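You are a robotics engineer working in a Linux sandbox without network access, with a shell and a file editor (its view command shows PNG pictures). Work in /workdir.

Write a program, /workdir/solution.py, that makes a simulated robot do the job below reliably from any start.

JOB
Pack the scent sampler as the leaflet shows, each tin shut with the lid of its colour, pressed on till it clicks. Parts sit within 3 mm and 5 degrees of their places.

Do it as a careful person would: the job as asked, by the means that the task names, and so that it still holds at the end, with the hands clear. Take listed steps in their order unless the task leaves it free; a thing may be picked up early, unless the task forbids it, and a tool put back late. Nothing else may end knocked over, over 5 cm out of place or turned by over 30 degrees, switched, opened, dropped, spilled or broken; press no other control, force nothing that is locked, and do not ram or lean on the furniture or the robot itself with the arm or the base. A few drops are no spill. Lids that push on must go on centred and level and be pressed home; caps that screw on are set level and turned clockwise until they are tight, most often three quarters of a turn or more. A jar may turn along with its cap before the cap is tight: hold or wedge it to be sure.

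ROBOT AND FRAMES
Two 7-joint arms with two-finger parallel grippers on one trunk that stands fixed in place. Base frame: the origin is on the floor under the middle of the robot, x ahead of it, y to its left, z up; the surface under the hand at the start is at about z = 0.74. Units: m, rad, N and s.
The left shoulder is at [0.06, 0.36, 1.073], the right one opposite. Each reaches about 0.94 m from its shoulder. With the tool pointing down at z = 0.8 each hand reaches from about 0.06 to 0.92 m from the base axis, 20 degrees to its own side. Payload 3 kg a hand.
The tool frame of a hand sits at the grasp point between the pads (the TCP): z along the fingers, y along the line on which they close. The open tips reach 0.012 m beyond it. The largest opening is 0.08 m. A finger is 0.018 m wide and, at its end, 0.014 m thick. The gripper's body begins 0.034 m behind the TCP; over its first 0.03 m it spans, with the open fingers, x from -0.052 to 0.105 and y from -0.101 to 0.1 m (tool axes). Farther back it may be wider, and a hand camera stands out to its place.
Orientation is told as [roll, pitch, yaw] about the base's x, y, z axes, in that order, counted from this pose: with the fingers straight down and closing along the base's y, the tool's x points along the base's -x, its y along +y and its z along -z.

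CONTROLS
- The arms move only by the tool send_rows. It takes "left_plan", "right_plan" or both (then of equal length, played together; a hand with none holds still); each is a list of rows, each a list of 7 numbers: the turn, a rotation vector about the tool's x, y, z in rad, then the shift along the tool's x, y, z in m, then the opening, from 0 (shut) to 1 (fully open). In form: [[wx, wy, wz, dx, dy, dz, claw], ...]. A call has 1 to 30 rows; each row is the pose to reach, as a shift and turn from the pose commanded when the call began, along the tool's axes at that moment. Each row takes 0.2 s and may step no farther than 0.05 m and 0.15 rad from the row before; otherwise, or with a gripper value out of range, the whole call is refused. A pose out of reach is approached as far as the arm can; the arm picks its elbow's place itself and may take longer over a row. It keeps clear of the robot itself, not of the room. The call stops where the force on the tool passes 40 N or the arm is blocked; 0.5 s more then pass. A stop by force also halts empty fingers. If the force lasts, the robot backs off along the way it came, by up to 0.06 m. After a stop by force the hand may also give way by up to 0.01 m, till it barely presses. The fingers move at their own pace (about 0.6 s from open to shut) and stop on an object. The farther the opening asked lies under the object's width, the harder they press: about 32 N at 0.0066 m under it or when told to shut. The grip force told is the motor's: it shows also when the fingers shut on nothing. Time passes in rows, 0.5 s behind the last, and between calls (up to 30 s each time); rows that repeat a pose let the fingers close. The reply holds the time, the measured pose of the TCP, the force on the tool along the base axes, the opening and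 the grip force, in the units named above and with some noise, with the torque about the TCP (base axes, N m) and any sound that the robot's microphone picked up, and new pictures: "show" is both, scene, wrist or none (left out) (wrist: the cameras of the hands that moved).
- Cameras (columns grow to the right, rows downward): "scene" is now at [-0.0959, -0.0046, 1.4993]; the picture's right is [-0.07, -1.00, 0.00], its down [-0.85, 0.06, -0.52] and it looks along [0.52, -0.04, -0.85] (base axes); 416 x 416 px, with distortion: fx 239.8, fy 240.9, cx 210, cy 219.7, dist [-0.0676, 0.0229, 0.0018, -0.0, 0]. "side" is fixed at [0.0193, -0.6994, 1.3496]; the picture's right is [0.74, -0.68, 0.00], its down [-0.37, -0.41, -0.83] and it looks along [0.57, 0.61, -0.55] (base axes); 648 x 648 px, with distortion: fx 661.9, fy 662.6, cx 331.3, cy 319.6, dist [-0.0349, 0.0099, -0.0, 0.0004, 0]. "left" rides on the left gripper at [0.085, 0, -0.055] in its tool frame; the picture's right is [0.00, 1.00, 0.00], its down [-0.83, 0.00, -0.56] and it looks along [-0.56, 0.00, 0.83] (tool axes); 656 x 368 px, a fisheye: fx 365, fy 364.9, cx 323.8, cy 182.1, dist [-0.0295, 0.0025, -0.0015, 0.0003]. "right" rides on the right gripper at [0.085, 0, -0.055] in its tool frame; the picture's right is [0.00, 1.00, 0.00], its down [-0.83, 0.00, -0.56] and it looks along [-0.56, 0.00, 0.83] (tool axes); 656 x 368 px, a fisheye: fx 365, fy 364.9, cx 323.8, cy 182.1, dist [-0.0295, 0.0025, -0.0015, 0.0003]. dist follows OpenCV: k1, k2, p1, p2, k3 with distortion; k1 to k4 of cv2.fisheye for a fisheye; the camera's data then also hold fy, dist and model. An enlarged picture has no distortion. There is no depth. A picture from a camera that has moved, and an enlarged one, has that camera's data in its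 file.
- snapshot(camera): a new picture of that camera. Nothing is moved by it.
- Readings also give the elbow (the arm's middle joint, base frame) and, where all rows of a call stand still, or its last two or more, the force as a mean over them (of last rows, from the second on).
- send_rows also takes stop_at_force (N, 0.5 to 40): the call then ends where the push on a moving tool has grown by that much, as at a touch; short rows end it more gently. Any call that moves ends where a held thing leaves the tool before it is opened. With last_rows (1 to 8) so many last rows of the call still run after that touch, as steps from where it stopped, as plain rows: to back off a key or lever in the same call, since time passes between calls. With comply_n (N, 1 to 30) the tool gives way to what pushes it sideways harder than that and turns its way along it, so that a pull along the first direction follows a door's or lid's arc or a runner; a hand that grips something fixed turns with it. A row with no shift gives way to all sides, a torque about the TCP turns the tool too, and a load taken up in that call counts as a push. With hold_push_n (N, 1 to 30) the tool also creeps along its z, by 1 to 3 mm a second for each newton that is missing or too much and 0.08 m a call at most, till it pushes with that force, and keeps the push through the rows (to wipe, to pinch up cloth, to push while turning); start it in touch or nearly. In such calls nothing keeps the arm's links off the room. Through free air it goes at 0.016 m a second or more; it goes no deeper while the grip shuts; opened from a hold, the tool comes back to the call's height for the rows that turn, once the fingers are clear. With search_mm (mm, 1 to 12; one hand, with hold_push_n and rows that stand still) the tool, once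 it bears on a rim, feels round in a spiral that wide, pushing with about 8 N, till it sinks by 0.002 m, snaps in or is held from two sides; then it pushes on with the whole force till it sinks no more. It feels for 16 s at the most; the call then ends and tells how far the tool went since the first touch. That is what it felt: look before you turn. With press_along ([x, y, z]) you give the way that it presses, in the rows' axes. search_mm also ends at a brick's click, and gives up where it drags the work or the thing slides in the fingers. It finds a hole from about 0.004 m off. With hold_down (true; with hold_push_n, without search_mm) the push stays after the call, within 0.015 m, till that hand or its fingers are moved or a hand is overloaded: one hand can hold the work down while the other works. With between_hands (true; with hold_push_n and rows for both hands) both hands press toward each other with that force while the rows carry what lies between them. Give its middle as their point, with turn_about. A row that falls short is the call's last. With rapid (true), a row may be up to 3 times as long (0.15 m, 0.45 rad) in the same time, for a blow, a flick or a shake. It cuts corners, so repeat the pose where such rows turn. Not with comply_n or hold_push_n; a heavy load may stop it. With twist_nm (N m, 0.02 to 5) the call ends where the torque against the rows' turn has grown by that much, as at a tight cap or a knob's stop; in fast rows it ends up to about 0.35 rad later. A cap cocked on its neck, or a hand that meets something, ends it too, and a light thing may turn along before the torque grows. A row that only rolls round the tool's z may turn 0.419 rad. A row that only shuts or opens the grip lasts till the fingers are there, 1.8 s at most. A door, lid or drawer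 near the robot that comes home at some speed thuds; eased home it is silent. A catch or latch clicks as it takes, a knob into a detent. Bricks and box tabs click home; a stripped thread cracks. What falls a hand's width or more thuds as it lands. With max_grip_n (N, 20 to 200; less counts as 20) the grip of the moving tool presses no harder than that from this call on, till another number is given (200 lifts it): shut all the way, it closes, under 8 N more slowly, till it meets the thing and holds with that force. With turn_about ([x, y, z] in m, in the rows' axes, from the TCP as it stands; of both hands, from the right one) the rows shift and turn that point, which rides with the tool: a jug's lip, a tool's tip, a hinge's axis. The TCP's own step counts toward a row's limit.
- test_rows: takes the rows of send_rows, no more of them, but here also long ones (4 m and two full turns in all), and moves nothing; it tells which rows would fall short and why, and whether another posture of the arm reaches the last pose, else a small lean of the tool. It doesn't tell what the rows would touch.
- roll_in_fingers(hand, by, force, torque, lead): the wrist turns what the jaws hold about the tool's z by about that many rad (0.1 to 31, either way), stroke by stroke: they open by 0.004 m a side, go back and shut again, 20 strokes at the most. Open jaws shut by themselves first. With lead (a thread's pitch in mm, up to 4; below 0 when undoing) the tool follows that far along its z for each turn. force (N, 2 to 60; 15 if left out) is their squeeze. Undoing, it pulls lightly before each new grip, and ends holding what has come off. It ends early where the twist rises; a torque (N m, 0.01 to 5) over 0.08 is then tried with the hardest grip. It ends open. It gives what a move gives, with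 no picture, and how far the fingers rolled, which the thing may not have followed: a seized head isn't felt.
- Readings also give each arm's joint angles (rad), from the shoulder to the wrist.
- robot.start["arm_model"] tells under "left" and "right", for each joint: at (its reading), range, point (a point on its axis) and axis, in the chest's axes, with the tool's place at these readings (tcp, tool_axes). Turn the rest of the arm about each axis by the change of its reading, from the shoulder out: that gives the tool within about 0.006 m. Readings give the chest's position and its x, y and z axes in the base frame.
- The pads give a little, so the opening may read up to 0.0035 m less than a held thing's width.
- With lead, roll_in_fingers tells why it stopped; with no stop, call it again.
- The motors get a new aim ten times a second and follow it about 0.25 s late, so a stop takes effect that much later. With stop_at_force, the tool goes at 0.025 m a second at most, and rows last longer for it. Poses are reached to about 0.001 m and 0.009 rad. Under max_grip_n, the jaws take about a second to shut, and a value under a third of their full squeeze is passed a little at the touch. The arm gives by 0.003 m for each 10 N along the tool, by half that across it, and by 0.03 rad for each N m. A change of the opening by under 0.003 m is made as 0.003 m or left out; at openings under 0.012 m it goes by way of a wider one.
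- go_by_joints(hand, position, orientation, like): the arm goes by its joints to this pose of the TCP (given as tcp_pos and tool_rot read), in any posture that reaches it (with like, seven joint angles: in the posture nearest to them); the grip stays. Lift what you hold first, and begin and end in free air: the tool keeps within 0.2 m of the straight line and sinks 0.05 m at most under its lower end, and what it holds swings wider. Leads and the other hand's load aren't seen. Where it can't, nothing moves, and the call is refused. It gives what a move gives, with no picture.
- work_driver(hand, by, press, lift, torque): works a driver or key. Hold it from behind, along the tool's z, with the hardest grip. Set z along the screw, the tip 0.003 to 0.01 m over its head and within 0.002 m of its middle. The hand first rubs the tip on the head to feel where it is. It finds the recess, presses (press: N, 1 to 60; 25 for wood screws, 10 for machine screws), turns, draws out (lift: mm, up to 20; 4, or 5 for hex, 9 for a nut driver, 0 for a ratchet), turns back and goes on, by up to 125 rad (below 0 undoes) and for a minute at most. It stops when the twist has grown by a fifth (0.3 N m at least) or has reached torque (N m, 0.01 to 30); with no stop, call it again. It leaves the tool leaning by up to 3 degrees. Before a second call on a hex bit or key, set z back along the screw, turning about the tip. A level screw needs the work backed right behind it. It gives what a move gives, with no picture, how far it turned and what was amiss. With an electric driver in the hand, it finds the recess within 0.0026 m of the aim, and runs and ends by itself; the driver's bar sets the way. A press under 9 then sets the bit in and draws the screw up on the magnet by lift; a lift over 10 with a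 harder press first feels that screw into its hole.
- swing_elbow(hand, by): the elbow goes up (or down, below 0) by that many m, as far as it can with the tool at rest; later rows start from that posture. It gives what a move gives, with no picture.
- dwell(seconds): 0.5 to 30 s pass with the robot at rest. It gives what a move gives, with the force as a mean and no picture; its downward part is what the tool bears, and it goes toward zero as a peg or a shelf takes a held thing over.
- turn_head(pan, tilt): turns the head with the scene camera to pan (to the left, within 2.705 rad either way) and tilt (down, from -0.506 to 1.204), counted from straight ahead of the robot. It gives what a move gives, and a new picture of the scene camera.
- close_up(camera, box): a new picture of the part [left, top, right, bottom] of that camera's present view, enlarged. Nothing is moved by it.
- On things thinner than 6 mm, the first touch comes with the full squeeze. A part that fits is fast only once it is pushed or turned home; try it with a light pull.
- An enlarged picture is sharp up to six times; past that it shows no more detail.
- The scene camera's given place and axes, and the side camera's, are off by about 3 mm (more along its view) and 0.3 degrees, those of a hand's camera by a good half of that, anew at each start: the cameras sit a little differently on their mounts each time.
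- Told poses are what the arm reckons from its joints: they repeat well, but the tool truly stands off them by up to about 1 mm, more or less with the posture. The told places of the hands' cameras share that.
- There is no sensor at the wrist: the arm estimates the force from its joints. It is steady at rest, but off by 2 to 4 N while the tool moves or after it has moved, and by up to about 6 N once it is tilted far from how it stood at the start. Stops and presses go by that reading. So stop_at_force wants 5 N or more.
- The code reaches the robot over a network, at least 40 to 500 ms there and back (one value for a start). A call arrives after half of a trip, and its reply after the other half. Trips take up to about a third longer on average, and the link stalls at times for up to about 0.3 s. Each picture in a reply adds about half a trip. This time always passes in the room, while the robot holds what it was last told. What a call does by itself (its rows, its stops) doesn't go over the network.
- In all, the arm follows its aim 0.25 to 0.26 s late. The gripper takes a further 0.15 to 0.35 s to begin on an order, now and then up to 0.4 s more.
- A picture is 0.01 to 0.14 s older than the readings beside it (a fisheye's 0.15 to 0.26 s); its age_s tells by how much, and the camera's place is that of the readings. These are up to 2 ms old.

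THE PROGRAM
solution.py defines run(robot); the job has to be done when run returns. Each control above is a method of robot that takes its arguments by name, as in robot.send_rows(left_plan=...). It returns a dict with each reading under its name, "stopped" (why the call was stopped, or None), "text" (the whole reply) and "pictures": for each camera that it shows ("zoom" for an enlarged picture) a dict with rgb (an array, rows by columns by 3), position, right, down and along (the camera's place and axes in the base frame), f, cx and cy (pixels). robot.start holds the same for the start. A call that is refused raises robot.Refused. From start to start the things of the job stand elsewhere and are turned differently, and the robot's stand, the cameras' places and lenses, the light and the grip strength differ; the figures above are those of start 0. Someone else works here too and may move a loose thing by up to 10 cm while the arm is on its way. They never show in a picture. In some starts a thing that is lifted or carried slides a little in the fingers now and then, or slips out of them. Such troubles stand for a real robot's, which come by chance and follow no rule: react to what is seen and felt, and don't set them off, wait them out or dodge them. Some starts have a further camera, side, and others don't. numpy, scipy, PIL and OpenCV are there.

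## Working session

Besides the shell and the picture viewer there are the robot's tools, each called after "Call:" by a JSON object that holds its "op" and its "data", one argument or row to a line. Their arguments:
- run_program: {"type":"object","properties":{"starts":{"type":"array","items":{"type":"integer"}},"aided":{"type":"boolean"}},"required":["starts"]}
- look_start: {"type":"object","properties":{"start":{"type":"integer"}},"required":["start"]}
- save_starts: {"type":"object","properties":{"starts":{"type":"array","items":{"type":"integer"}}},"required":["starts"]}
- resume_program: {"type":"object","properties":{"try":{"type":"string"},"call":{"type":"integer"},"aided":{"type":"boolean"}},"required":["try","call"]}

Start 0 reads:
t: 0.0
left_tcp_pos: [0.6051, 0.2446, 1.0223]
left_tool_rot: [0.0, 0.0, 0.0]
left_ft_force: [0.0, 0.0, 0.0]
left_wrist_torque: [0.0, 0.0, 0.0]
left_finger_gap: 0.0801
left_finger_force: 0.2
left_joint angles: [0.122, 0.08, 0.089, 2.101, -0.009, 0.962, 0.215]
left_elbow: [0.1648, 0.3399, 1.381]
right_tcp_pos: [0.5217, -0.1589, 0.999]
right_tool_rot: [0.0, -0.001, 0.002]
right_ft_force: [0.0, 0.0, 0.0]
right_wrist_torque: [0.0, 0.0, 0.0]
right_finger_gap: 0.0801
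right_finger_force: 0.0
right_joint angles: [0.335, -0.042, 0.075, 2.318, 0.003, 0.864, 0.407]
right_elbow: [0.1229, -0.3311, 1.3921]
chest position: [0.0002, 0.0001, 1.0731]
chest axes: [[1.0, 0.0004, 0.0], [-0.0004, 1.0, 0.0], [0.0, 0.0, 1.0]]
head pan, tilt: [-0.068, 1.023]
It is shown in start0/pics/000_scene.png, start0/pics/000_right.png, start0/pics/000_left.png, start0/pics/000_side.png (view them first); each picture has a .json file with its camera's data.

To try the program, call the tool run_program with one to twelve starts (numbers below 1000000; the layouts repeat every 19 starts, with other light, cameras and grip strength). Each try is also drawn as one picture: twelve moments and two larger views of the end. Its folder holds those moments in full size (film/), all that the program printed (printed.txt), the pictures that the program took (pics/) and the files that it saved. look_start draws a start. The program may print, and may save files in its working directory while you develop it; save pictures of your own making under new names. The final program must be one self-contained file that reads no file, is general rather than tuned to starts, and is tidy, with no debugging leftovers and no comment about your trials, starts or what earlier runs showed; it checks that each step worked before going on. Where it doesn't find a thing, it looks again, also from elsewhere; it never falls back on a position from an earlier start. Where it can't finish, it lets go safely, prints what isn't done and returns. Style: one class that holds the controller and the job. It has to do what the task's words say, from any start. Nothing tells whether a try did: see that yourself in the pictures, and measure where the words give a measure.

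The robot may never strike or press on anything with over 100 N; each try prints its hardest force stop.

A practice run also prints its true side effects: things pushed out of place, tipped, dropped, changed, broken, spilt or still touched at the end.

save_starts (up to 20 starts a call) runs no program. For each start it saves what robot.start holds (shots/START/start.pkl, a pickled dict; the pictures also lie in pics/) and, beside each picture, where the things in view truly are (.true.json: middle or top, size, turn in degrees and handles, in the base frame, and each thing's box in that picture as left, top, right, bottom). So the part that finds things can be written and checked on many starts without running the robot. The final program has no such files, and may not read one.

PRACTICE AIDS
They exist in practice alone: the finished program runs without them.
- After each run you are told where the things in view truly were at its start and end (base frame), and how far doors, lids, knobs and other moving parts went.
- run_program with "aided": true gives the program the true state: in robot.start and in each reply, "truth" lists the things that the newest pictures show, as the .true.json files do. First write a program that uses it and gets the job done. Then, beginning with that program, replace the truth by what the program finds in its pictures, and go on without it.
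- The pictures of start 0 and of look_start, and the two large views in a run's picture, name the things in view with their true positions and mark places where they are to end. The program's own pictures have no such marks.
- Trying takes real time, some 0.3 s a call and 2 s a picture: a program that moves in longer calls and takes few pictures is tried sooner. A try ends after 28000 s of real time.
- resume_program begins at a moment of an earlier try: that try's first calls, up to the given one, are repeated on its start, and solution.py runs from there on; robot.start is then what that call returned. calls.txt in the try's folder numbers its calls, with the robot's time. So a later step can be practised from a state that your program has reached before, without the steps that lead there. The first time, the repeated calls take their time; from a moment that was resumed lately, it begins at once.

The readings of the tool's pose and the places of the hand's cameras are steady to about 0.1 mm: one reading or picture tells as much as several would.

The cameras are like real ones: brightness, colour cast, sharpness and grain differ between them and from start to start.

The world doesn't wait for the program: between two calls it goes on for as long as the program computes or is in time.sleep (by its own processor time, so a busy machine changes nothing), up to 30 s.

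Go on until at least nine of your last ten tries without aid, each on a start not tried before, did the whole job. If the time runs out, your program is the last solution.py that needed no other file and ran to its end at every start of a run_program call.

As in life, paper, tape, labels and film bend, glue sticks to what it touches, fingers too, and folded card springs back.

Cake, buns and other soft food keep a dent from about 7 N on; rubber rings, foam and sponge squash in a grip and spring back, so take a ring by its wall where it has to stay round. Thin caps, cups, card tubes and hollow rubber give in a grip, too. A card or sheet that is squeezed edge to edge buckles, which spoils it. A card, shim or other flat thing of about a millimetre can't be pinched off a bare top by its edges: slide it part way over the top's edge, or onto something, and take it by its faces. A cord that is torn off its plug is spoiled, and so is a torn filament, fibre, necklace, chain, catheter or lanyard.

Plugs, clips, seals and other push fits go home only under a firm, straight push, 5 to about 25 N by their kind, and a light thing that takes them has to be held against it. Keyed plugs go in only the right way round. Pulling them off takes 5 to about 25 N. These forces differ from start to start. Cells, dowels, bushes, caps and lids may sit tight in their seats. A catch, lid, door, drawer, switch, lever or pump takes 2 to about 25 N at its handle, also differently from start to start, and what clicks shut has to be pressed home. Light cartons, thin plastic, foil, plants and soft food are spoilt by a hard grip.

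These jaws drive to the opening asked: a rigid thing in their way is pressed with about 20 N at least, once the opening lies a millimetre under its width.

```bash
cd /workdir; ls -laR . | head -50; cat start0/pics/*.json | head -150; nproc; free -g; python3 -c "import cv2, scipy, numpy; print(cv2.__version__, scipy.__version__, numpy.__version__)"; python3 --version
```

```text
.:
total 16
drwxr-xr-x  4 agent agent 4096 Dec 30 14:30 .
drwxr-xr-x 22 root  root  4096 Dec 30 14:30 ..
drwxr-xr-x  2 agent agent 4096 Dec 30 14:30 pics
drwxr-xr-x  3 agent agent 4096 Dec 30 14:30 start0

./pics:
total 8
drwxr-xr-x 2 agent agent 4096 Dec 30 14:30 .
drwxr-xr-x 4 agent agent 4096 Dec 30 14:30 ..

./start0:
total 12
drwxr-xr-x 3 agent agent 4096 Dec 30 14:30 .
drwxr-xr-x 4 agent agent 4096 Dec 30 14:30 ..
drwxr-xr-x 2 agent agent 4096 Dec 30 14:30 pics

./start0/pics:
total 1628
drwxr-xr-x 2 agent agent   4096 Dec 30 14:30 .
drwxr-xr-x 3 agent agent   4096 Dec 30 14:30 ..
-rw-r--r-- 1 agent agent    271 Jan  1  1970 000_left.json
-rw-r--r-- 1 agent agent 285532 Jan  1  1970 000_left.png
-rw-r--r-- 1 agent agent    271 Jan  1  1970 000_right.json
-rw-r--r-- 1 agent agent 397786 Jan  1  1970 000_right.png
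-rw-r--r-- 1 agent agent    276 Jan  1  1970 000_scene.json
-rw-r--r-- 1 agent agent 276574 Jan  1  1970 000_scene.png
-rw-r--r-- 1 agent agent    273 Jan  1  1970 000_side.json
-rw-r--r-- 1 agent agent 671955 Jan  1  1970 000_side.png
{"position": [0.5201, 0.2453, 1.078], "right": [-0.003, 1.0, -0.0006], "down": [0.8267, 0.0028, 0.5626], "along": [0.5626, 0.0012, -0.8267], "f": 365.0, "cx": 323.8, "cy": 182.1, "fy": 364.9, "dist": [-0.0295, 0.0025, -0.0015, 0.0003], "model": "fisheye", "age_s": 0.198}{"position": [0.4368, -0.1603, 1.0536], "right": [-0.0044, 1.0, -0.0006], "down": [0.826, 0.004, 0.5638], "along": [0.5638, 0.0019, -0.826], "f": 365.0, "cx": 323.8, "cy": 182.1, "fy": 364.9, "dist": [-0.0295, 0.0025, -0.0015, 0.0003], "model": "fisheye", "age_s": 0.225}{"position": [-0.0959, -0.0046, 1.4993], "right": [-0.0671, -0.9977, 0.0], "down": [-0.8513, 0.0572, -0.5215], "along": [0.5204, -0.035, -0.8532], "f": 239.8, "cx": 210.0, "cy": 219.7, "fy": 240.9, "dist": [-0.0676, 0.0229, 0.0018, -0.0, 0], "model": "radial", "age_s": 0.127}{"position": [0.0193, -0.6994, 1.3496], "right": [0.7352, -0.6779, 0.0], "down": [-0.3742, -0.4058, -0.8338], "along": [0.5652, 0.613, -0.552], "f": 661.9, "cx": 331.3, "cy": 319.6, "fy": 662.6, "dist": [-0.0349, 0.0099, -0.0, 0.0004, 0], "model": "radial", "age_s": 0.113}2
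               total        used        free      shared  buff/cache   available
Mem:               3           0           3           0           0           3
Swap:              0           0           0
4.12.0 1.16.1 2.3.5
Python 3.13.15
```

View /workdir/start0/pics/000_scene.png

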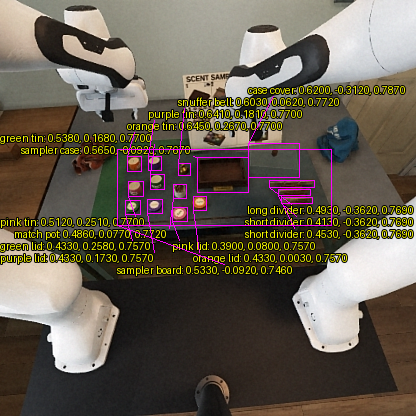

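View /workdir/start0/pics/000_right.png

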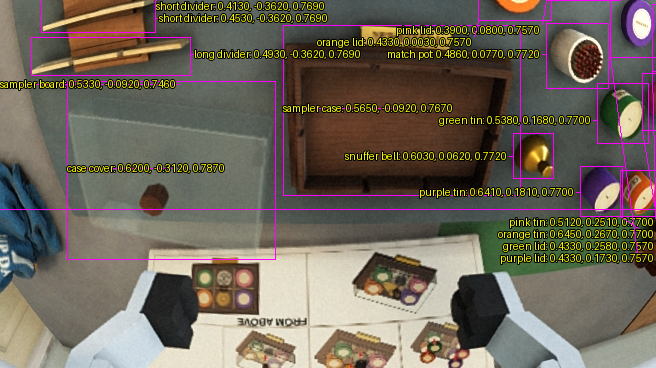

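View /workdir/start0/pics/000_left.png

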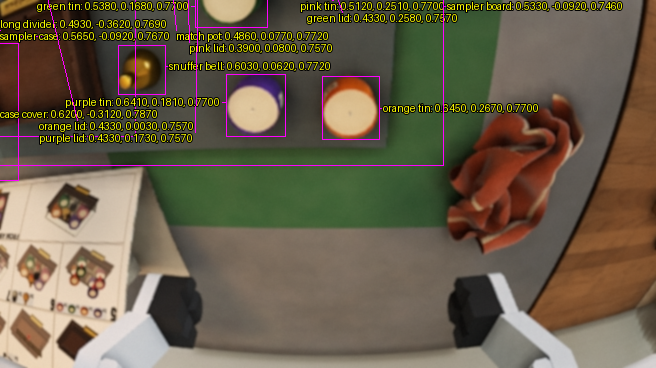

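View /workdir/start0/pics/000_side.png

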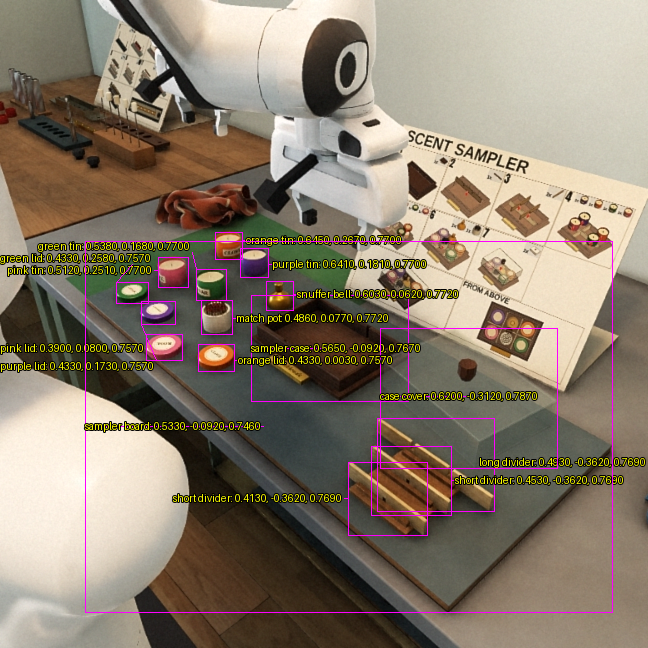

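Call:
{"op": "save_starts", "data": {
  "starts": [0,1,2,3,4,5,6,7,8,9,10,11,12,13,14,15,16,17,18]
}}

```text
shots/0: start.pkl, pics/000_scene.true.json, pics/000_right.true.json, pics/000_left.true.json, pics/000_side.true.json
shots/1: start.pkl, pics/000_scene.true.json, pics/000_right.true.json, pics/000_left.true.json, pics/000_side.true.json
shots/2: start.pkl, pics/000_scene.true.json, pics/000_right.true.json, pics/000_left.true.json, pics/000_side.true.json
shots/3: start.pkl, pics/000_scene.true.json, pics/000_right.true.json, pics/000_left.true.json, pics/000_side.true.json
shots/4: start.pkl, pics/000_scene.true.json, pics/000_right.true.json, pics/000_left.true.json, pics/000_side.true.json
shots/5: start.pkl, pics/000_scene.true.json, pics/000_right.true.json, pics/000_left.true.json, pics/000_side.true.json
shots/6: start.pkl, pics/000_scene.true.json, pics/000_right.true.json, pics/000_left.true.json, pics/000_side.true.json
shots/7: start.pkl, pics/000_scene.true.json, pics/000_right.true.json, pics/000_left.true.json, pics/000_side.true.json
shots/8: start.pkl, pics/000_scene.true.json, pics/000_right.true.json, pics/000_left.true.json, pics/000_side.true.json
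shots/9: start.pkl, pics/000_scene.true.json, pics/000_right.true.json, pics/000_left.true.json, pics/000_side.true.json
shots/10: start.pkl, pics/000_scene.true.json, pics/000_right.true.json, pics/000_left.true.json, pics/000_side.true.json
shots/11: start.pkl, pics/000_scene.true.json, pics/000_right.true.json, pics/000_left.true.json, pics/000_side.true.json
shots/12: start.pkl, pics/000_scene.true.json, pics/000_right.true.json, pics/000_left.true.json, pics/000_side.true.json
shots/13: start.pkl, pics/000_scene.true.json, pics/000_right.true.json, pics/000_left.true.json, pics/000_side.true.json
shots/14: start.pkl, pics/000_scene.true.json, pics/000_right.true.json, pics/000_left.true.json, pics/000_side.true.json
shots/15: start.pkl, pics/000_scene.true.json, pics/000_right.true.json, pics/000_left.true.json, pics/000_side.true.json
shots/16: start.pkl, pics/000_scene.true.json, pics/000_right.true.json, pics/000_left.true.json, pics/000_side.true.json
shots/17: start.pkl, pics/000_scene.true.json, pics/000_right.true.json, pics/000_left.true.json, pics/000_side.true.json
shots/18: start.pkl, pics/000_scene.true.json, pics/000_right.true.json, pics/000_left.true.json, pics/000_side.true.json
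```

```bash
cd /workdir; ls -R shots/0; cat shots/0/pics/000_scene.true.json; echo; python3 -c "
import pickle
s=pickle.load(open('shots/0/start.pkl','rb'))
for k,v in s.items():
    if k=='pictures':
        for c,p in v.items(): print(c,{a:(b.shape if a=='rgb' else b) for a,b in p.items()})
    else: print(k,v)
"
```

```text
shots/0:
pics
start.pkl

shots/0/pics:
000_left.json
000_left.png
000_left.true.json
000_right.json
000_right.png
000_right.true.json
000_scene.json
000_scene.png
000_scene.true.json
000_side.json
000_side.png
000_side.true.json
{"time_s": 0.0, "things": [{"name": "sampler case", "centre": [0.565, -0.092, 0.767], "size": [0.2, 0.158, 0.03], "yaw": -90.0, "tilt": 0, "foot_top_z": [0.752, 0.782], "box": [197, 157, 248, 192]}, {"name": "long divider", "centre": [0.493, -0.362, 0.769], "size": [0.176, 0.004, 0.022], "yaw": -90.0, "tilt": 0, "foot_top_z": [0.758, 0.78], "box": [269, 180, 314, 187]}, {"name": "short divider", "centre": [0.413, -0.362, 0.769], "size": [0.118, 0.004, 0.022], "yaw": -90.0, "tilt": 0, "foot_top_z": [0.758, 0.78], "box": [281, 197, 312, 203]}, {"name": "short divider", "centre": [0.453, -0.362, 0.769], "size": [0.118, 0.004, 0.022], "yaw": -90.0, "tilt": 0, "foot_top_z": [0.758, 0.78], "box": [278, 189, 310, 195]}, {"name": "pink tin", "centre": [0.512, 0.251, 0.77], "size": [0.048, 0.048, 0.036], "yaw": -113.0, "tilt": 0, "foot_top_z": [0.752, 0.788], "box": [128, 181, 143, 196]}, {"name": "green tin", "centre": [0.538, 0.168, 0.77], "size": [0.048, 0.048, 0.036], "yaw": -90.0, "tilt": 0, "foot_top_z": [0.752, 0.788], "box": [150, 174, 164, 189]}, {"name": "orange tin", "centre": [0.645, 0.267, 0.77], "size": [0.048, 0.048, 0.036], "yaw": -14.0, "tilt": 0, "foot_top_z": [0.752, 0.788], "box": [127, 156, 141, 171]}, {"name":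 "purple tin", "centre": [0.641, 0.181, 0.77], "size": [0.048, 0.048, 0.036], "yaw": 151.0, "tilt": 0, "foot_top_z": [0.752, 0.788], "box": [148, 156, 161, 170]}, {"name": "match pot", "centre": [0.486, 0.077, 0.772], "size": [0.045, 0.045, 0.04], "yaw": 1.0, "tilt": 0, "foot_top_z": [0.752, 0.792], "box": [173, 184, 186, 198]}, {"name": "snuffer bell", "centre": [0.603, 0.062, 0.772], "size": [0.045, 0.045, 0.04], "yaw": 163.0, "tilt": 0, "foot_top_z": [0.752, 0.792], "box": [178, 163, 190, 175]}, {"name": "case cover", "centre": [0.62, -0.312, 0.787], "size": [0.194, 0.136, 0.071], "yaw": 80.0, "tilt": 0, "foot_top_z": [0.752, 0.823], "box": [248, 143, 299, 177]}, {"name": "pink lid", "centre": [0.39, 0.08, 0.757], "size": [0.053, 0.053, 0.01], "yaw": 139.0, "tilt": 0, "foot_top_z": [0.752, 0.762], "box": [172, 207, 187, 221]}, {"name": "green lid", "centre": [0.433, 0.258, 0.757], "size": [0.053, 0.053, 0.01], "yaw": -90.0, "tilt": 0, "foot_top_z": [0.752, 0.762], "box": [125, 200, 140, 214]}, {"name": "orange lid", "centre": [0.433, 0.003, 0.757], "size": [0.053, 0.053, 0.01], "yaw": -90.0, "tilt": 0, "foot_top_z": [0.752, 0.762], "box": [193, 196, 206, 210]}, {"name": "purple lid", "centre": [0.433, 0.173, 0.757], "size": [0.053, 0.053, 0.01], "yaw": -90.0, "tilt": 0, "foot_top_z": [0.752, 0.762], "box": [147, 199, 162, 213]}, {"name": "sampler board", "centre": [0.533, -0.092, 0.746], "size": [0.8, 0.33, 0.012], "yaw": -90.0, "tilt": 0, "foot_top_z": [0.74, 0.752], "box": [117, 149, 331, 225]}]}
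stopped None
text t: 0.0
left_tcp_pos: [0.6051, 0.2446, 1.0223]
left_tool_rot: [0.0, 0.0, 0.0]
left_ft_force: [0.0, 0.0, 0.0]
left_wrist_torque: [0.0, 0.0, 0.0]
left_finger_gap: 0.0801
left_finger_force: 0.2
left_joint angles: [0.122, 0.08, 0.089, 2.101, -0.009, 0.962, 0.215]
left_elbow: [0.1648, 0.3399, 1.381]
right_tcp_pos: [0.5217, -0.1589, 0.999]
right_tool_rot: [0.0, -0.001, 0.002]
right_ft_force: [0.0, 0.0, 0.0]
right_wrist_torque: [0.0, 0.0, 0.0]
right_finger_gap: 0.0801
right_finger_force: 0.0
right_joint angles: [0.335, -0.042, 0.075, 2.318, 0.003, 0.864, 0.407]
right_elbow: [0.1229, -0.3311, 1.3921]
chest position: [0.0002, 0.0001, 1.0731]
chest axes: [[1.0, 0.0004, 0.0], [-0.0004, 1.0, 0.0], [0.0, 0.0, 1.0]]
head pan, tilt: [-0.068, 1.023]
t 0.0
left_tcp_pos [0.6051, 0.2446, 1.0223]
left_tool_rot [0.0, 0.0, 0.0]
left_ft_force [0.0, 0.0, 0.0]
left_wrist_torque [0.0, 0.0, 0.0]
left_finger_gap 0.0801
left_finger_force 0.2
left_joint angles [0.122, 0.08, 0.089, 2.101, -0.009, 0.962, 0.215]
left_elbow [0.1648, 0.3399, 1.381]
right_tcp_pos [0.5217, -0.1589, 0.999]
right_tool_rot [0.0, -0.001, 0.002]
right_ft_force [0.0, 0.0, 0.0]
right_wrist_torque [0.0, 0.0, 0.0]
right_finger_gap 0.0801
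right_finger_force 0.0
right_joint angles [0.335, -0.042, 0.075, 2.318, 0.003, 0.864, 0.407]
right_elbow [0.1229, -0.3311, 1.3921]
chest position [0.0002, 0.0001, 1.0731]
chest axes [[1.0, 0.0004, 0.0], [-0.0004, 1.0, 0.0], [0.0, 0.0, 1.0]]
head pan, tilt [-0.068, 1.023]
scene {'position': array([-0.0959, -0.0046,  1.4993]), 'right': array([-0.0671, -0.9977,  0.    ]), 'down': array([-0.8513,  0.0572, -0.5215]), 'along': array([ 0.5204, -0.035 , -0.8532]), 'f': 239.8, 'cx': 210.0, 'cy': 219.7, 'fy': 240.9, 'dist': array([-0.0676,  0.0229,  0.0018, -0.    ,  0.    ]), 'model': 'radial', 'age_s': 0.127, 'rgb': (416, 416, 3)}
right {'position': array([ 0.4368, -0.1603,  1.0536]), 'right': array([-4.4e-03,  1.0e+00, -6.0e-04]), 'down': array([0.826 , 0.004 , 0.5638]), 'along': array([ 0.5638,  0.0019, -0.826 ]), 'f': 365.0, 'cx': 323.8, 'cy': 182.1, 'fy': 364.9, 'dist': array([-0.0295,  0.0025, -0.0015,  0.0003]), 'model': 'fisheye', 'age_s': 0.225, 'rgb': (368, 656, 3)}
left {'position': array([0.5201, 0.2453, 1.078 ]), 'right': array([-3.e-03,  1.e+00, -6.e-04]), 'down': array([0.8267, 0.0028, 0.5626]), 'along': array([ 0.5626,  0.0012, -0.8267]), 'f': 365.0, 'cx': 323.8, 'cy': 182.1, 'fy': 364.9, 'dist': array([-0.0295,  0.0025, -0.0015,  0.0003]), 'model': 'fisheye', 'age_s': 0.198, 'rgb': (368, 656, 3)}
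side {'position': array([ 0.0193, -0.6994,  1.3496]), 'right': array([ 0.7352, -0.6779,  0.    ]), 'down': array([-0.3742, -0.4058, -0.8338]), 'along': array([ 0.5652,  0.613 , -0.552 ]), 'f': 661.9, 'cx': 331.3, 'cy': 319.6, 'fy': 662.6, 'dist': array([-0.0349,  0.0099, -0.    ,  0.0004,  0.    ]), 'model': 'radial', 'age_s': 0.113, 'rgb': (648, 648, 3)}
arm_model {'left': {'at': [0.122, 0.07959, 0.08831, 2.10103, -0.0082, 0.96115, 0.21502], 'range': [[-2.86234, 2.86234], [-1.72788, 1.72788], [-2.86234, 2.86234], [0.10472, 3.03687], [-2.86234, 2.86234], [-0.57596, 3.12414], [-3.64774, 2.07694]], 'point': [[0.06, 0.36, 0.0], [0.06, 0.36, 0.0], [0.0849, 0.3569, 0.315], [0.1653, 0.3398, 0.3085], [0.5193, 0.2632, 0.1563], [0.5193, 0.2632, 0.1563], [0.6052, 0.2444, 0.0493]], 'axis': [[0.0, 0.0, -1.0], [0.1218, 0.9926, 0.0], [-0.0789, 0.0097, -0.9968], [0.2085, 0.978, -0.007], [-0.8011, 0.1749, 0.5724], [0.2131, 0.977, -0.0002], [0.0, 0.0002, 1.0]], 'slides': [False, False, False, False, False, False, False], 'tcp': [0.6052, 0.2444, -0.0507], 'tool_axes': [[-1.0, -0.0003, 0.0], [-0.0003, 1.0, -0.0002], [0.0, -0.0002, -1.0]]}, 'right': {'at': [0.3351, -0.04119, 0.07505, 2.3171, 0.00332, 0.86446, 0.40631], 'range': [[-2.86234, 2.86234], [-1.72788, 1.72788], [-2.86234, 2.86234], [0.10472, 3.03687], [-2.86234, 2.86234], [-0.57596, 3.12414], [-3.64774, 2.07694]], 'point': [[0.06, -0.36, 0.0], [0.06, -0.36, 0.0], [0.0477, -0.3643, 0.3157], [0.1233, -0.3314, 0.3191], [0.4407, -0.194, 0.133], [0.4407, -0.194, 0.133], [0.5216, -0.1591, 0.0261]], 'axis': [[0.0, 0.0, 1.0], [-0.3289, 0.9444, 0.0], [-0.0388, -0.0135, 0.9992], [-0.3987, 0.9171, -0.0031], [0.699, 0.3018, -0.6483], [-0.3967, 0.9179, -0.0005], [0.0011, -0.0001, -1.0]], 'slides': [False, False, False, False, False, False, False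], 'tcp': [0.5217, -0.1591, -0.0739], 'tool_axes': [[-1.0, -0.0017, -0.0011], [-0.0017, 1.0, -0.0001], [0.0011, -0.0001, -1.0]]}}
```

```bash
cd /workdir; mkdir -p v; cat > show.py <<'E'
import json,glob,sys
for s in range(19):
    T={}
    for f in sorted(glob.glob(f'shots/{s}/pics/*.true.json')):
        for t in json.load(open(f))['things']:
            T[(t['name'],tuple(t['centre']))]=t
    print('== ',s,[f.split('_')[-1][:-4] for f in glob.glob(f'shots/{s}/pics/*.png')])
    for k,t in sorted(T.items()): print('  ',t['name'],t['centre'],t['size'],t['yaw'],t['tilt'],t['foot_top_z'])
E
python3 show.py | head -150
python3 -c "
import pickle,cv2,numpy as np
ims=[]
for s in range(19):
    d=pickle.load(open(f'shots/{s}/start.pkl','rb'))
    p=d['pictures']
    print(s,list(p),p['scene']['rgb'].shape,p['scene']['position'],p['scene']['f'],p['left']['f'],p['left']['rgb'].shape,d['left_tcp_pos'],d['right_tcp_pos'],d['chest position'])
"
```

```text
==  0 ['scene', 'left', 'right', 'side']
   case cover [0.62, -0.312, 0.787] [0.194, 0.136, 0.071] 80.0 0 [0.752, 0.823]
   green lid [0.433, 0.258, 0.757] [0.053, 0.053, 0.01] -90.0 0 [0.752, 0.762]
   green tin [0.538, 0.168, 0.77] [0.048, 0.048, 0.036] -90.0 0 [0.752, 0.788]
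   long divider [0.493, -0.362, 0.769] [0.176, 0.004, 0.022] -90.0 0 [0.758, 0.78]
   match pot [0.486, 0.077, 0.772] [0.045, 0.045, 0.04] 1.0 0 [0.752, 0.792]
   orange lid [0.433, 0.003, 0.757] [0.053, 0.053, 0.01] -90.0 0 [0.752, 0.762]
   orange tin [0.645, 0.267, 0.77] [0.048, 0.048, 0.036] -14.0 0 [0.752, 0.788]
   pink lid [0.39, 0.08, 0.757] [0.053, 0.053, 0.01] 139.0 0 [0.752, 0.762]
   pink tin [0.512, 0.251, 0.77] [0.048, 0.048, 0.036] -113.0 0 [0.752, 0.788]
   purple lid [0.433, 0.173, 0.757] [0.053, 0.053, 0.01] -90.0 0 [0.752, 0.762]
   purple tin [0.641, 0.181, 0.77] [0.048, 0.048, 0.036] 151.0 0 [0.752, 0.788]
   sampler board [0.533, -0.092, 0.746] [0.8, 0.33, 0.012] -90.0 0 [0.74, 0.752]
   sampler case [0.565, -0.092, 0.767] [0.2, 0.158, 0.03] -90.0 0 [0.752, 0.782]
   short divider [0.413, -0.362, 0.769] [0.118, 0.004, 0.022] -90.0 0 [0.758, 0.78]
   short divider [0.453, -0.362, 0.769] [0.118, 0.004, 0.022] -90.0 0 [0.758, 0.78]
   snuffer bell [0.603, 0.062, 0.772] [0.045, 0.045, 0.04] 163.0 0 [0.752, 0.792]
==  1 ['scene', 'left', 'right', 'side']
   case cover [0.733, -0.386, 0.785] [0.194, 0.136, 0.071] 102.0 5 [0.74, 0.83]
   divider stand [0.503, -0.312, 0.758] [0.09, 0.11, 0.013] -90.0 0 [0.752, 0.765]
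   green lid [0.483, 0.308, 0.757] [0.053, 0.053, 0.01] -90.0 0 [0.752, 0.762]
   green tin [0.588, 0.218, 0.77] [0.048, 0.048, 0.036] -90.0 0 [0.752, 0.788]
   long divider [0.543, -0.312, 0.769] [0.176, 0.004, 0.022] -90.0 0 [0.758, 0.78]
   match pot [0.62, 0.117, 0.772] [0.045, 0.045, 0.04] -88.0 0 [0.752, 0.792]
   orange lid [0.523, 0.054, 0.757] [0.053, 0.053, 0.01] 156.0 0 [0.752, 0.762]
   orange tin [0.694, 0.305, 0.77] [0.048, 0.048, 0.036] 134.0 0 [0.752, 0.788]
   pink lid [0.526, 0.138, 0.757] [0.053, 0.053, 0.01] -90.0 0 [0.752, 0.762]
   pink tin [0.588, 0.303, 0.77] [0.048, 0.048, 0.036] -90.0 0 [0.752, 0.788]
   purple lid [0.483, 0.223, 0.757] [0.053, 0.053, 0.01] -90.0 0 [0.752, 0.762]
   purple tin [0.691, 0.218, 0.77] [0.048, 0.048, 0.036] -94.0 0 [0.752, 0.788]
   sampler case [0.571, -0.076, 0.767] [0.2, 0.158, 0.03] -180.0 0 [0.752, 0.782]
   short divider [0.463, -0.312, 0.769] [0.118, 0.004, 0.022] -90.0 0 [0.758, 0.78]
   short divider [0.503, -0.312, 0.769] [0.118, 0.004, 0.022] -90.0 0 [0.758, 0.78]
   snuffer bell [0.711, 0.111, 0.772] [0.045, 0.045, 0.04] 177.0 0 [0.752, 0.792]
==  2 ['scene', 'left', 'right', 'side']
   case cover [0.708, -0.372, 0.787] [0.194, 0.136, 0.071] -90.0 0 [0.752, 0.823]
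   green lid [0.501, 0.262, 0.757] [0.053, 0.053, 0.01] -2.0 0 [0.752, 0.762]
   green tin [0.668, 0.145, 0.77] [0.048, 0.048, 0.036] 16.0 0 [0.752, 0.788]
   long divider [0.593, -0.362, 0.769] [0.176, 0.004, 0.022] -90.0 0 [0.758, 0.78]
   match pot [0.614, 0.072, 0.772] [0.045, 0.045, 0.04] 167.0 0 [0.752, 0.792]
   orange lid [0.501, 0.005, 0.757] [0.053, 0.053, 0.01] 24.0 0 [0.752, 0.762]
   orange tin [0.713, 0.273, 0.77] [0.048, 0.048, 0.036] 140.0 0 [0.752, 0.788]
   pink lid [0.533, 0.088, 0.757] [0.053, 0.053, 0.01] -90.0 0 [0.752, 0.762]
   pink tin [0.792, 0.184, 0.77] [0.048, 0.048, 0.036] -45.0 0 [0.752, 0.788]
   purple lid [0.533, 0.173, 0.757] [0.053, 0.053, 0.01] -90.0 0 [0.752, 0.762]
   purple tin [0.81, 0.271, 0.766] [0.048, 0.048, 0.036] -117.0 26 [0.736, 0.797]
   sampler board [0.633, -0.092, 0.746] [0.8, 0.33, 0.012] -90.0 0 [0.74, 0.752]
   sampler case [0.665, -0.092, 0.767] [0.2, 0.158, 0.03] -90.0 0 [0.752, 0.782]
   short divider [0.513, -0.362, 0.769] [0.118, 0.004, 0.022] -90.0 0 [0.758, 0.78]
   short divider [0.553, -0.362, 0.769] [0.118, 0.004, 0.022] -90.0 0 [0.758, 0.78]
   snuffer bell [0.704, 0.066, 0.772] [0.045, 0.045, 0.04] -57.0 0 [0.752, 0.792]
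==  3 ['scene', 'left', 'right', 'side']
   case cover [0.612, -0.266, 0.787] [0.194, 0.136, 0.071] -90.0 0 [0.752, 0.823]
   green lid [0.419, 0.357, 0.757] [0.053, 0.053, 0.01] -46.0 0 [0.752, 0.762]
   green tin [0.539, 0.273, 0.77] [0.048, 0.048, 0.036] -90.0 0 [0.752, 0.788]
   long divider [0.497, -0.257, 0.769] [0.176, 0.004, 0.022] -90.0 0 [0.758, 0.78]
   match pot [0.539, 0.183, 0.772] [0.045, 0.045, 0.04] -90.0 0 [0.752, 0.792]
   orange lid [0.435, 0.108, 0.757] [0.053, 0.053, 0.01] -90.0 0 [0.752, 0.762]
   orange tin [0.667, 0.343, 0.77] [0.048, 0.048, 0.036] -39.0 0 [0.752, 0.788]
   pink lid [0.434, 0.193, 0.757] [0.053, 0.053, 0.01] -90.0 0 [0.752, 0.762]
   pink tin [0.508, 0.359, 0.77] [0.048, 0.048, 0.036] -163.0 0 [0.752, 0.788]
   purple lid [0.434, 0.278, 0.757] [0.053, 0.053, 0.01] -90.0 0 [0.752, 0.762]
   purple tin [0.65, 0.251, 0.77] [0.048, 0.048, 0.036] 77.0 0 [0.752, 0.788]
   sampler case [0.602, -0.013, 0.767] [0.2, 0.158, 0.03] 80.0 0 [0.752, 0.782]
   sampler leaflet [0.854, -0.009, 0.873] [0.42, 0.193, 0.265] -87.0 0 [0.74, 1.005]
   short divider [0.417, -0.257, 0.769] [0.118, 0.004, 0.022] -90.0 0 [0.758, 0.78]
   short divider [0.457, -0.257, 0.769] [0.118, 0.004, 0.022] -90.0 0 [0.758, 0.78]
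   snuffer bell [0.617, 0.175, 0.772] [0.045, 0.045, 0.04] -123.0 0 [0.752, 0.792]
==  4 ['scene', 'left', 'right', 'side']
   case cover [0.758, -0.322, 0.787] [0.194, 0.136, 0.071] -90.0 0 [0.752, 0.823]
   divider stand [0.603, -0.312, 0.758] [0.09, 0.11, 0.013] -90.0 0 [0.752, 0.765]
   green lid [0.583, 0.308, 0.757] [0.053, 0.053, 0.01] -90.0 0 [0.752, 0.762]
   green tin [0.673, 0.22, 0.77] [0.048, 0.048, 0.036] -171.0 0 [0.752, 0.788]
   long divider [0.643, -0.312, 0.769] [0.176, 0.004, 0.022] -90.0 0 [0.758, 0.78]
   match pot [0.677, 0.072, 0.772] [0.045, 0.045, 0.04] -19.0 0 [0.752, 0.792]
   orange lid [0.583, 0.053, 0.757] [0.053, 0.053, 0.01] -90.0 0 [0.752, 0.762]
   orange tin [0.778, 0.303, 0.77] [0.048, 0.048, 0.036] -90.0 0 [0.752, 0.788]
   pink lid [0.583, 0.138, 0.757] [0.053, 0.053, 0.01] -90.0 0 [0.752, 0.762]
   pink tin [0.861, 0.254, 0.766] [0.048, 0.048, 0.036] -26.0 25 [0.736, 0.796]
   purple lid [0.583, 0.223, 0.757] [0.053, 0.053, 0.01] -90.0 0 [0.752, 0.762]
   purple tin [0.778, 0.218, 0.77] [0.048, 0.048, 0.036] -90.0 0 [0.752, 0.788]
   sampler case [0.679, -0.072, 0.767] [0.2, 0.158, 0.03] -2.0 0 [0.752, 0.782]
   short divider [0.563, -0.312, 0.769] [0.118, 0.004, 0.022] -90.0 0 [0.758, 0.78]
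   short divider [0.603, -0.312, 0.769] [0.118, 0.004, 0.022] -90.0 0 [0.758, 0.78]
   snuffer bell [0.76, 0.094, 0.772] [0.045, 0.045, 0.04] -80.0 0 [0.752, 0.792]
==  5 ['scene', 'left', 'right', 'side']
   case cover [0.608, -0.372, 0.787] [0.194, 0.136, 0.071] -90.0 0 [0.752, 0.823]
   green lid [0.398, 0.25, 0.757] [0.053, 0.053, 0.01] 123.0 0 [0.752, 0.762]
   green tin [0.547, 0.152, 0.77] [0.048, 0.048, 0.036] -76.0 0 [0.752, 0.788]
   long divider [0.493, -0.362, 0.769] [0.176, 0.004, 0.022] -90.0 0 [0.758, 0.78]
   match pot [0.543, 0.243, 0.772] [0.045, 0.045, 0.04] -26.0 0 [0.752, 0.792]
   orange lid [0.433, 0.003, 0.757] [0.053, 0.053, 0.01] -90.0 0 [0.752, 0.762]
   orange tin [0.628, 0.253, 0.77] [0.048, 0.048, 0.036] -90.0 0 [0.752, 0.788]
   pink lid [0.433, 0.088, 0.757] [0.053, 0.053, 0.01] -90.0 0 [0.752, 0.762]
   pink tin [0.714, 0.269, 0.765] [0.048, 0.048, 0.036] -106.0 22 [0.737, 0.793]
   purple lid [0.433, 0.173, 0.757] [0.053, 0.053, 0.01] -90.0 0 [0.752, 0.762]
   purple tin [0.67, 0.054, 0.77] [0.048, 0.048, 0.036] 136.0 0 [0.752, 0.788]
   sampler board [0.533, -0.092, 0.746] [0.8, 0.33, 0.012] -90.0 0 [0.74, 0.752]
   sampler case [0.565, -0.092, 0.767] [0.2, 0.158, 0.03] -90.0 0 [0.752, 0.782]
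   short divider [0.413, -0.362, 0.769] [0.118, 0.004, 0.022] -90.0 0 [0.758, 0.78]
   short divider [0.453, -0.362, 0.769] [0.118, 0.004, 0.022] -90.0 0 [0.758, 0.78]
   snuffer bell [0.584, 0.081, 0.772] [0.045, 0.045, 0.04] -169.0 0 [0.752, 0.792]
==  6 ['scene', 'left', 'right', 'side']
   case cover [0.758, -0.472, 0.787] [0.194, 0.136, 0.071] -90.0 0 [0.752, 0.823]
   divider stand [0.603, -0.462, 0.758] [0.09, 0.11, 0.013] -90.0 0 [0.752, 0.765]
   green lid [0.583, 0.158, 0.757] [0.053, 0.053, 0.01] -90.0 0 [0.752, 0.762]
   green tin [0.688, 0.068, 0.77] [0.048, 0.048, 0.036] -90.0 0 [0.752, 0.788]
   long divider [0.643, -0.462, 0.769] [0.176, 0.004, 0.022] -90.0 0 [0.758, 0.78]
   match pot [0.688, -0.022, 0.772] [0.045, 0.045, 0.04] -90.0 0 [0.752, 0.792]
   orange lid [0.541, -0.093, 0.757] [0.053, 0.053, 0.01] -4.0 0 [0.752, 0.762]
   orange tin [0.816, 0.153, 0.77] [0.048, 0.048, 0.036] -44.0 0 [0.752, 0.788]
   pink lid [0.583, -0.012, 0.757] [0.053, 0.053, 0.01] -90.0 0 [0.752, 0.762]
   pink tin [0.688, 0.153, 0.77] [0.048, 0.048, 0.036] -90.0 0 [0.752, 0.788]
   purple lid [0.607, 0.069, 0.757] [0.053, 0.053, 0.01] -26.0 0 [0.752, 0.762]
   purple tin [0.807, 0.05, 0.77] [0.048, 0.048, 0.036] 8.0 0 [0.752, 0.788]
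   sampler case [0.746, -0.177, 0.767] [0.2, 0.158, 0.03] -89.0 0 [0.752, 0.782]
   short divider [0.563, -0.462, 0.769] [0.118, 0.004, 0.022] -90.0 0 [0.758, 0.78]
   short divider [0.603, -0.462, 0.769] [0.118, 0.004, 0.022] -90.0 0 [0.758, 0.78]
   snuffer bell [0.778, -0.022, 0.772] [0.045, 0.045, 0.04] -90.0 0 [0.752, 0.792]
==  7 ['scene', 'left', 'right', 'side']
   case cover [0.74, -0.363, 0.787] [0.194, 0.136, 0.071] 164.0 0 [0.752, 0.823]
   green lid [0.483, 0.308, 0.757] [0.053, 0.053, 0.01] -90.0 0 [0.752, 0.762]
   green tin [0.588, 0.218, 0.77] [0.048, 0.048, 0.036] -90.0 0 [0.752, 0.788]
   long divider [0.543, -0.312, 0.769] [0.176, 0.004, 0.022] -90.0 0 [0.758, 0.78]
   match pot [0.569, 0.112, 0.772] [0.045, 0.045, 0.04] 57.0 0 [0.752, 0.792]
   orange lid [0.483, 0.053, 0.757] [0.053, 0.053, 0.01] -90.0 0 [0.752, 0.762]
   orange tin [0.678, 0.303, 0.77] [0.048, 0.048, 0.036] -90.0 0 [0.752, 0.788]
   pink lid [0.483, 0.138, 0.757] [0.053, 0.053, 0.01] -90.0 0 [0.752, 0.762]
   pink tin [0.588, 0.303, 0.77] [0.048, 0.048, 0.036] -90.0 0 [0.752, 0.788]
   purple lid [0.447, 0.224, 0.757] [0.053, 0.053, 0.01] -148.0 0 [0.752, 0.762]
   purple tin [0.704, 0.206, 0.77] [0.048, 0.048, 0.036] 120.0 0 [0.752, 0.788]
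   sampler board [0.583, -0.042, 0.746] [0.8, 0.33, 0.012] -90.0 0 [0.74, 0.752]
   sampler case [0.615, -0.042, 0.767] [0.2, 0.158, 0.03] -90.0 0 [0.752, 0.782]
   short divider [0.463, -0.312, 0.769] [0.118, 0.004, 0.022] -90.0 0 [0.758, 0.78]
   short divider [0.503, -0.312, 0.769] [0.118, 0.004, 0.022] -90.0 0 [0.758, 0.78]
   snuffer bell [0.678, 0.128, 0.772] [0.045, 0.045, 0.04] -90.0 0 [0.752, 0.792]
==  8 ['scene', 'left', 'right', 'side']
   case cover [0.67, -0.443, 0.785] [0.194, 0.136, 0.071] 15.0 5 [0.74, 0.83]
   divider stand [0.453, -0.362, 0.758] [0.09, 0.11, 0.013] -90.0 0 [0.752, 0.765]
   green lid [0.435, 0.271, 0.757] [0.053, 0.053, 0.01] 77.0 0 [0.752, 0.762]
   green tin [0.538, 0.168, 0.77] [0.048, 0.048, 0.036] -90.0 0 [0.752, 0.788]
   long divider [0.493, -0.362, 0.769] [0.176, 0.004, 0.022] -90.0 0 [0.758, 0.78]
   match pot [0.559, 0.096, 0.772] [0.045, 0.045, 0.04] 8.0 0 [0.752, 0.792]
   orange lid [0.419, 0.008, 0.757] [0.053, 0.053, 0.01] -30.0 0 [0.752, 0.762]
   orange tin [0.677, 0.259, 0.77] [0.048, 0.048, 0.036] -69.0 0 [0.752, 0.788]
   pink lid [0.433, 0.088, 0.757] [0.053, 0.053, 0.01] -90.0 0 [0.752, 0.762]
   pink tin [0.538, 0.253, 0.77] [0.048, 0.048, 0.036] -90.0 0 [0.752, 0.788]
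   purple lid [0.433, 0.173, 0.757] [0.053, 0.053, 0.01] -90.0 0 [0.752, 0.762]
   purple tin [0.656, 0.146, 0.77] [0.048, 0.048, 0.036] 104.0 0 [0.752, 0.788]
   sampler case [0.565, -0.092, 0.767] [0.2, 0.158, 0.03] -90.0 0 [0.752, 0.782]
0 ['scene', 'right', 'left', 'side'] (416, 416, 3) [-0.0959 -0.0046  1.4993] 239.8 365.0 (368, 656, 3) [0.6051, 0.2446, 1.0223] [0.5217, -0.1589, 0.999] [0.0002, 0.0001, 1.0731]
1 ['scene', 'right', 'left', 'side'] (416, 416, 3) [-0.0917 -0.0154  1.5058] 179.9 365.0 (368, 656, 3) [0.5918, 0.3457, 1.0889] [0.5302, -0.1913, 1.0249] [0.0, 0.0001, 1.073]
2 ['scene', 'right', 'left', 'side'] (416, 416, 3) [-0.0922 -0.0034  1.5033] 236.5 365.0 (368, 656, 3) [0.6131, 0.2264, 1.0017] [0.629, -0.1945, 1.0788] [0.0001, 0.0001, 1.073]
3 ['scene', 'right', 'left', 'side'] (416, 416, 3) [-0.0842  0.0039  1.5147] 186.7 365.0 (368, 656, 3) [0.4744, 0.3345, 1.0668] [0.628, -0.1044, 1.0631] [-0.0001, -0.0002, 1.0731]
4 ['scene', 'right', 'left', 'side'] (416, 416, 3) [-0.0775 -0.0082  1.5289] 228.4 365.0 (368, 656, 3) [0.477, 0.2066, 1.0244] [0.4926, -0.1599, 1.063] [-0.0001, -0.0001, 1.0731]
5 ['scene', 'right', 'left', 'side'] (416, 416, 3) [-0.0834 -0.0115  1.5172] 234.8 365.0 (368, 656, 3) [0.5515, 0.2725, 1.0897] [0.6041, -0.2043, 1.0266] [-0.0001, -0.0001, 1.0731]
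6 ['scene', 'right', 'left', 'side'] (416, 416, 3) [-0.091  -0.0086  1.5053] 214.4 365.0 (368, 656, 3) [0.5182, 0.1484, 0.9932] [0.4341, -0.2909, 1.0103] [-0.0001, -0.0002, 1.073]
7 ['scene', 'right', 'left', 'side'] (416, 416, 3) [-8.1900e-02 -7.0000e-04  1.5183e+00] 212.4 365.0 (368, 656, 3) [0.6059, 0.2812, 1.0431] [0.6384, -0.1889, 1.0673] [-0.0002, 0.0002, 1.0731]
8 ['scene', 'right', 'left', 'side'] (416, 416, 3) [-0.086  -0.0064  1.512 ] 195.6 365.0 (368, 656, 3) [0.6423, 0.2324, 1.0756] [0.4597, -0.231, 0.9924] [-0.0, -0.0, 1.0729]
9 ['scene', 'right', 'left', 'side'] (416, 416, 3) [-0.0883 -0.0197  1.5119] 200.2 365.0 (368, 656, 3) [0.4053, 0.0649, 1.0926] [0.5186, -0.2553, 1.0419] [0.0001, 0.0001, 1.073]
10 ['scene', 'right', 'left', 'side'] (416, 416, 3) [-0.0845 -0.0201  1.5181] 209.4 365.0 (368, 656, 3) [0.496, 0.1865, 1.0098] [0.5151, -0.338, 1.0224] [0.0001, 0.0001, 1.0732]
11 ['scene', 'right', 'left', 'side'] (416, 416, 3) [-0.0884  0.0034  1.5081] 227.1 365.0 (368, 656, 3) [0.5429, 0.3241, 1.0193] [0.5512, -0.1348, 1.0935] [-0.0, -0.0, 1.0729]
12 ['scene', 'right', 'left', 'side'] (416, 416, 3) [-9.000e-02  9.000e-04  1.506e+00] 237.2 365.0 (368, 656, 3) [0.6061, 0.3436, 1.0512] [0.4919, -0.1527, 1.0084] [0.0, 0.0, 1.073]
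13 ['scene', 'right', 'left', 'side'] (416, 416, 3) [-0.086  -0.0135  1.5135] 184.3 365.0 (368, 656, 3) [0.6416, 0.2044, 1.0985] [0.6033, -0.3306, 1.0138] [0.0001, 0.0001, 1.0731]
14 ['scene', 'right', 'left', 'side'] (416, 416, 3) [-0.0768 -0.0028  1.5296] 230.4 365.0 (368, 656, 3) [0.4784, 0.2382, 1.0858] [0.6308, -0.1826, 1.0513] [-0.0001, -0.0001, 1.073]
15 ['scene', 'right', 'left', 'side'] (416, 416, 3) [-0.095  -0.0095  1.5008] 212.9 365.0 (368, 656, 3) [0.6257, 0.2337, 1.0125] [0.6099, -0.2309, 1.0842] [0.0001, -0.0001, 1.073]
16 ['scene', 'right', 'left', 'side'] (416, 416, 3) [-0.0887 -0.0133  1.5094] 203.1 365.0 (368, 656, 3) [0.5138, 0.2034, 1.0109] [0.5714, -0.3189, 1.0307] [0.0002, 0.0, 1.0732]
17 ['scene', 'right', 'left', 'side'] (416, 416, 3) [-0.0831 -0.0168  1.5192] 206.1 365.0 (368, 656, 3) [0.502, 0.2769, 1.0372] [0.5445, -0.2538, 1.0463] [-0.0001, 0.0, 1.0729]
18 ['scene', 'right', 'left', 'side'] (416, 416, 3) [-0.092   0.0081  1.504 ] 214.8 365.0 (368, 656, 3) [0.5618, 0.2578, 1.0017] [0.6347, -0.2518, 1.036] [0.0, 0.0, 1.073]Traceback (most recent call last):
  File "/workdir/show.py", line 8, in <module>
    for k,t in sorted(T.items()): print('  ',t['name'],t['centre'],t['size'],t['yaw'],t['tilt'],t['foot_top_z'])
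                                  ~~~~~^^^^^^^^^^^^^^^^^^^^^^^^^^^^^^^^^^^^^^^^^^^^^^^^^^^^^^^^^^^^^^^^^^^^^^^^^
BrokenPipeError: [Errno 32] Broken pipe
```

```bash
cd /workdir; python3 show.py > truth19.txt; sed -n '151,400p' truth19.txt | grep -E '==|case|cover|stand|long|leaflet|board| [1-9][0-9]? \[0' | cut -c1-100; 
python3 -c "
import cv2,numpy as np
ims=[cv2.imread(f'shots/{s}/pics/000_side.png') for s in range(19)]
print([i.shape for i in ims])
ims=[cv2.resize(i,(648,648)) for i in ims]
cv2.imwrite('v/sideA.png',np.vstack([np.hstack(ims[0:3]),np.hstack(ims[3:6])]))
"
```

```text
==  9 ['scene', 'left', 'right', 'side']
   case cover [0.711, -0.523, 0.787] [0.194, 0.136, 0.071] 82.0 0 [0.752, 0.823]
   long divider [0.593, -0.462, 0.769] [0.176, 0.004, 0.022] -90.0 0 [0.758, 0.78]
   sampler board [0.633, -0.192, 0.746] [0.8, 0.33, 0.012] -90.0 0 [0.74, 0.752]
   sampler case [0.688, -0.2, 0.767] [0.2, 0.158, 0.03] -74.0 0 [0.752, 0.782]
==  10 ['scene', 'left', 'right', 'side']
   case cover [0.817, -0.511, 0.787] [0.194, 0.136, 0.071] -161.0 0 [0.752, 0.823]
   divider stand [0.603, -0.462, 0.758] [0.09, 0.11, 0.013] -90.0 0 [0.752, 0.765]
   long divider [0.643, -0.462, 0.769] [0.176, 0.004, 0.022] -90.0 0 [0.758, 0.78]
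   sampler case [0.715, -0.192, 0.767] [0.2, 0.158, 0.03] -90.0 0 [0.752, 0.782]
==  11 ['scene', 'left', 'right', 'side']
   case cover [0.658, -0.272, 0.787] [0.194, 0.136, 0.071] -90.0 0 [0.752, 0.823]
   divider stand [0.503, -0.262, 0.758] [0.09, 0.11, 0.013] -90.0 0 [0.752, 0.765]
   long divider [0.543, -0.262, 0.769] [0.176, 0.004, 0.022] -90.0 0 [0.758, 0.78]
   sampler case [0.632, 0.024, 0.767] [0.2, 0.158, 0.03] 5.0 0 [0.752, 0.782]
==  12 ['scene', 'left', 'right', 'side']
   case cover [0.658, -0.322, 0.787] [0.194, 0.136, 0.071] -90.0 0 [0.752, 0.823]
   divider stand [0.503, -0.312, 0.758] [0.09, 0.11, 0.013] -90.0 0 [0.752, 0.765]
   long divider [0.543, -0.312, 0.769] [0.176, 0.004, 0.022] -90.0 0 [0.758, 0.78]
   sampler case [0.639, -0.097, 0.767] [0.2, 0.158, 0.03] -10.0 0 [0.752, 0.782]
==  13 ['scene', 'left', 'right', 'side']
   case cover [0.66, -0.465, 0.787] [0.194, 0.136, 0.071] -167.0 0 [0.752, 0.823]
   divider stand [0.452, -0.404, 0.758] [0.09, 0.11, 0.013] -91.0 0 [0.752, 0.765]
   long divider [0.492, -0.404, 0.769] [0.176, 0.004, 0.022] -91.0 0 [0.758, 0.78]
   orange tin [0.713, 0.212, 0.767] [0.048, 0.048, 0.036] 85.0 30 [0.738, 0.796]
   sampler case [0.592, -0.177, 0.767] [0.2, 0.158, 0.03] 72.0 0 [0.752, 0.782]
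==  14 ['scene', 'left', 'right', 'side']
   case cover [0.762, -0.23, 0.787] [0.194, 0.136, 0.071] -96.0 0 [0.752, 0.823]
   divider stand [0.603, -0.262, 0.758] [0.09, 0.11, 0.013] -90.0 0 [0.752, 0.765]
   long divider [0.643, -0.262, 0.769] [0.176, 0.004, 0.022] -90.0 0 [0.758, 0.78]
   sampler case [0.715, 0.008, 0.767] [0.2, 0.158, 0.03] -90.0 0 [0.752, 0.782]
==  15 ['scene', 'left', 'right', 'side']
   case cover [0.729, -0.439, 0.787] [0.194, 0.136, 0.071] 83.0 0 [0.752, 0.823]
   divider stand [0.553, -0.362, 0.758] [0.09, 0.11, 0.013] -90.0 0 [0.752, 0.765]
   long divider [0.593, -0.362, 0.769] [0.176, 0.004, 0.022] -90.0 0 [0.758, 0.78]
   purple tin [0.813, 0.268, 0.765] [0.048, 0.048, 0.036] 74.0 22 [0.737, 0.793]
   sampler case [0.599, -0.129, 0.767] [0.2, 0.158, 0.03] 172.0 0 [0.752, 0.782]
==  16 ['scene', 'left', 'right', 'side']
   case cover [0.639, -0.427, 0.787] [0.194, 0.136, 0.071] 74.0 0 [0.752, 0.823]
   divider stand [0.453, -0.362, 0.758] [0.09, 0.11, 0.013] -90.0 0 [0.752, 0.765]
   long divider [0.493, -0.362, 0.769] [0.176, 0.004, 0.022] -90.0 0 [0.758, 0.78]
   sampler case [0.618, -0.135, 0.767] [0.2, 0.158, 0.03] -94.0 0 [0.752, 0.782]
==  17 ['scene', 'left', 'right', 'side']
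   case cover [0.708, -0.372, 0.787] [0.194, 0.136, 0.071] -90.0 0 [0.752, 0.823]
   divider stand [0.553, -0.362, 0.758] [0.09, 0.11, 0.013] -90.0 0 [0.752, 0.765]
   long divider [0.593, -0.362, 0.769] [0.176, 0.004, 0.022] -90.0 0 [0.758, 0.78]
   orange tin [0.813, 0.264, 0.765] [0.048, 0.048, 0.036] 143.0 22 [0.736, 0.794]
   purple tin [0.816, 0.169, 0.765] [0.048, 0.048, 0.036] 48.0 20 [0.736, 0.793]
   sampler case [0.665, -0.092, 0.767] [0.2, 0.158, 0.03] -90.0 0 [0.752, 0.782]
==  18 ['scene', 'left', 'right', 'side']
   case cover [0.758, -0.272, 0.787] [0.194, 0.136, 0.071] -90.0 0 [0.752, 0.823]
   divider stand [0.603, -0.262, 0.758] [0.09, 0.11, 0.013] -90.0 0 [0.752, 0.765]
   long divider [0.643, -0.262, 0.769] [0.176, 0.004, 0.022] -90.0 0 [0.758, 0.78]
   sampler case [0.742, -0.037, 0.767] [0.2, 0.158, 0.03] -103.0 0 [0.752, 0.782]
[(648, 648, 3), (648, 648, 3), (648, 648, 3), (648, 648, 3), (648, 648, 3), (648, 648, 3), (648, 648, 3), (648, 648, 3), (648, 648, 3), (648, 648, 3), (648, 648, 3), (648, 648, 3), (648, 648, 3), (648, 648, 3), (648, 648, 3), (648, 648, 3), (648, 648, 3), (648, 648, 3), (648, 648, 3)]
```

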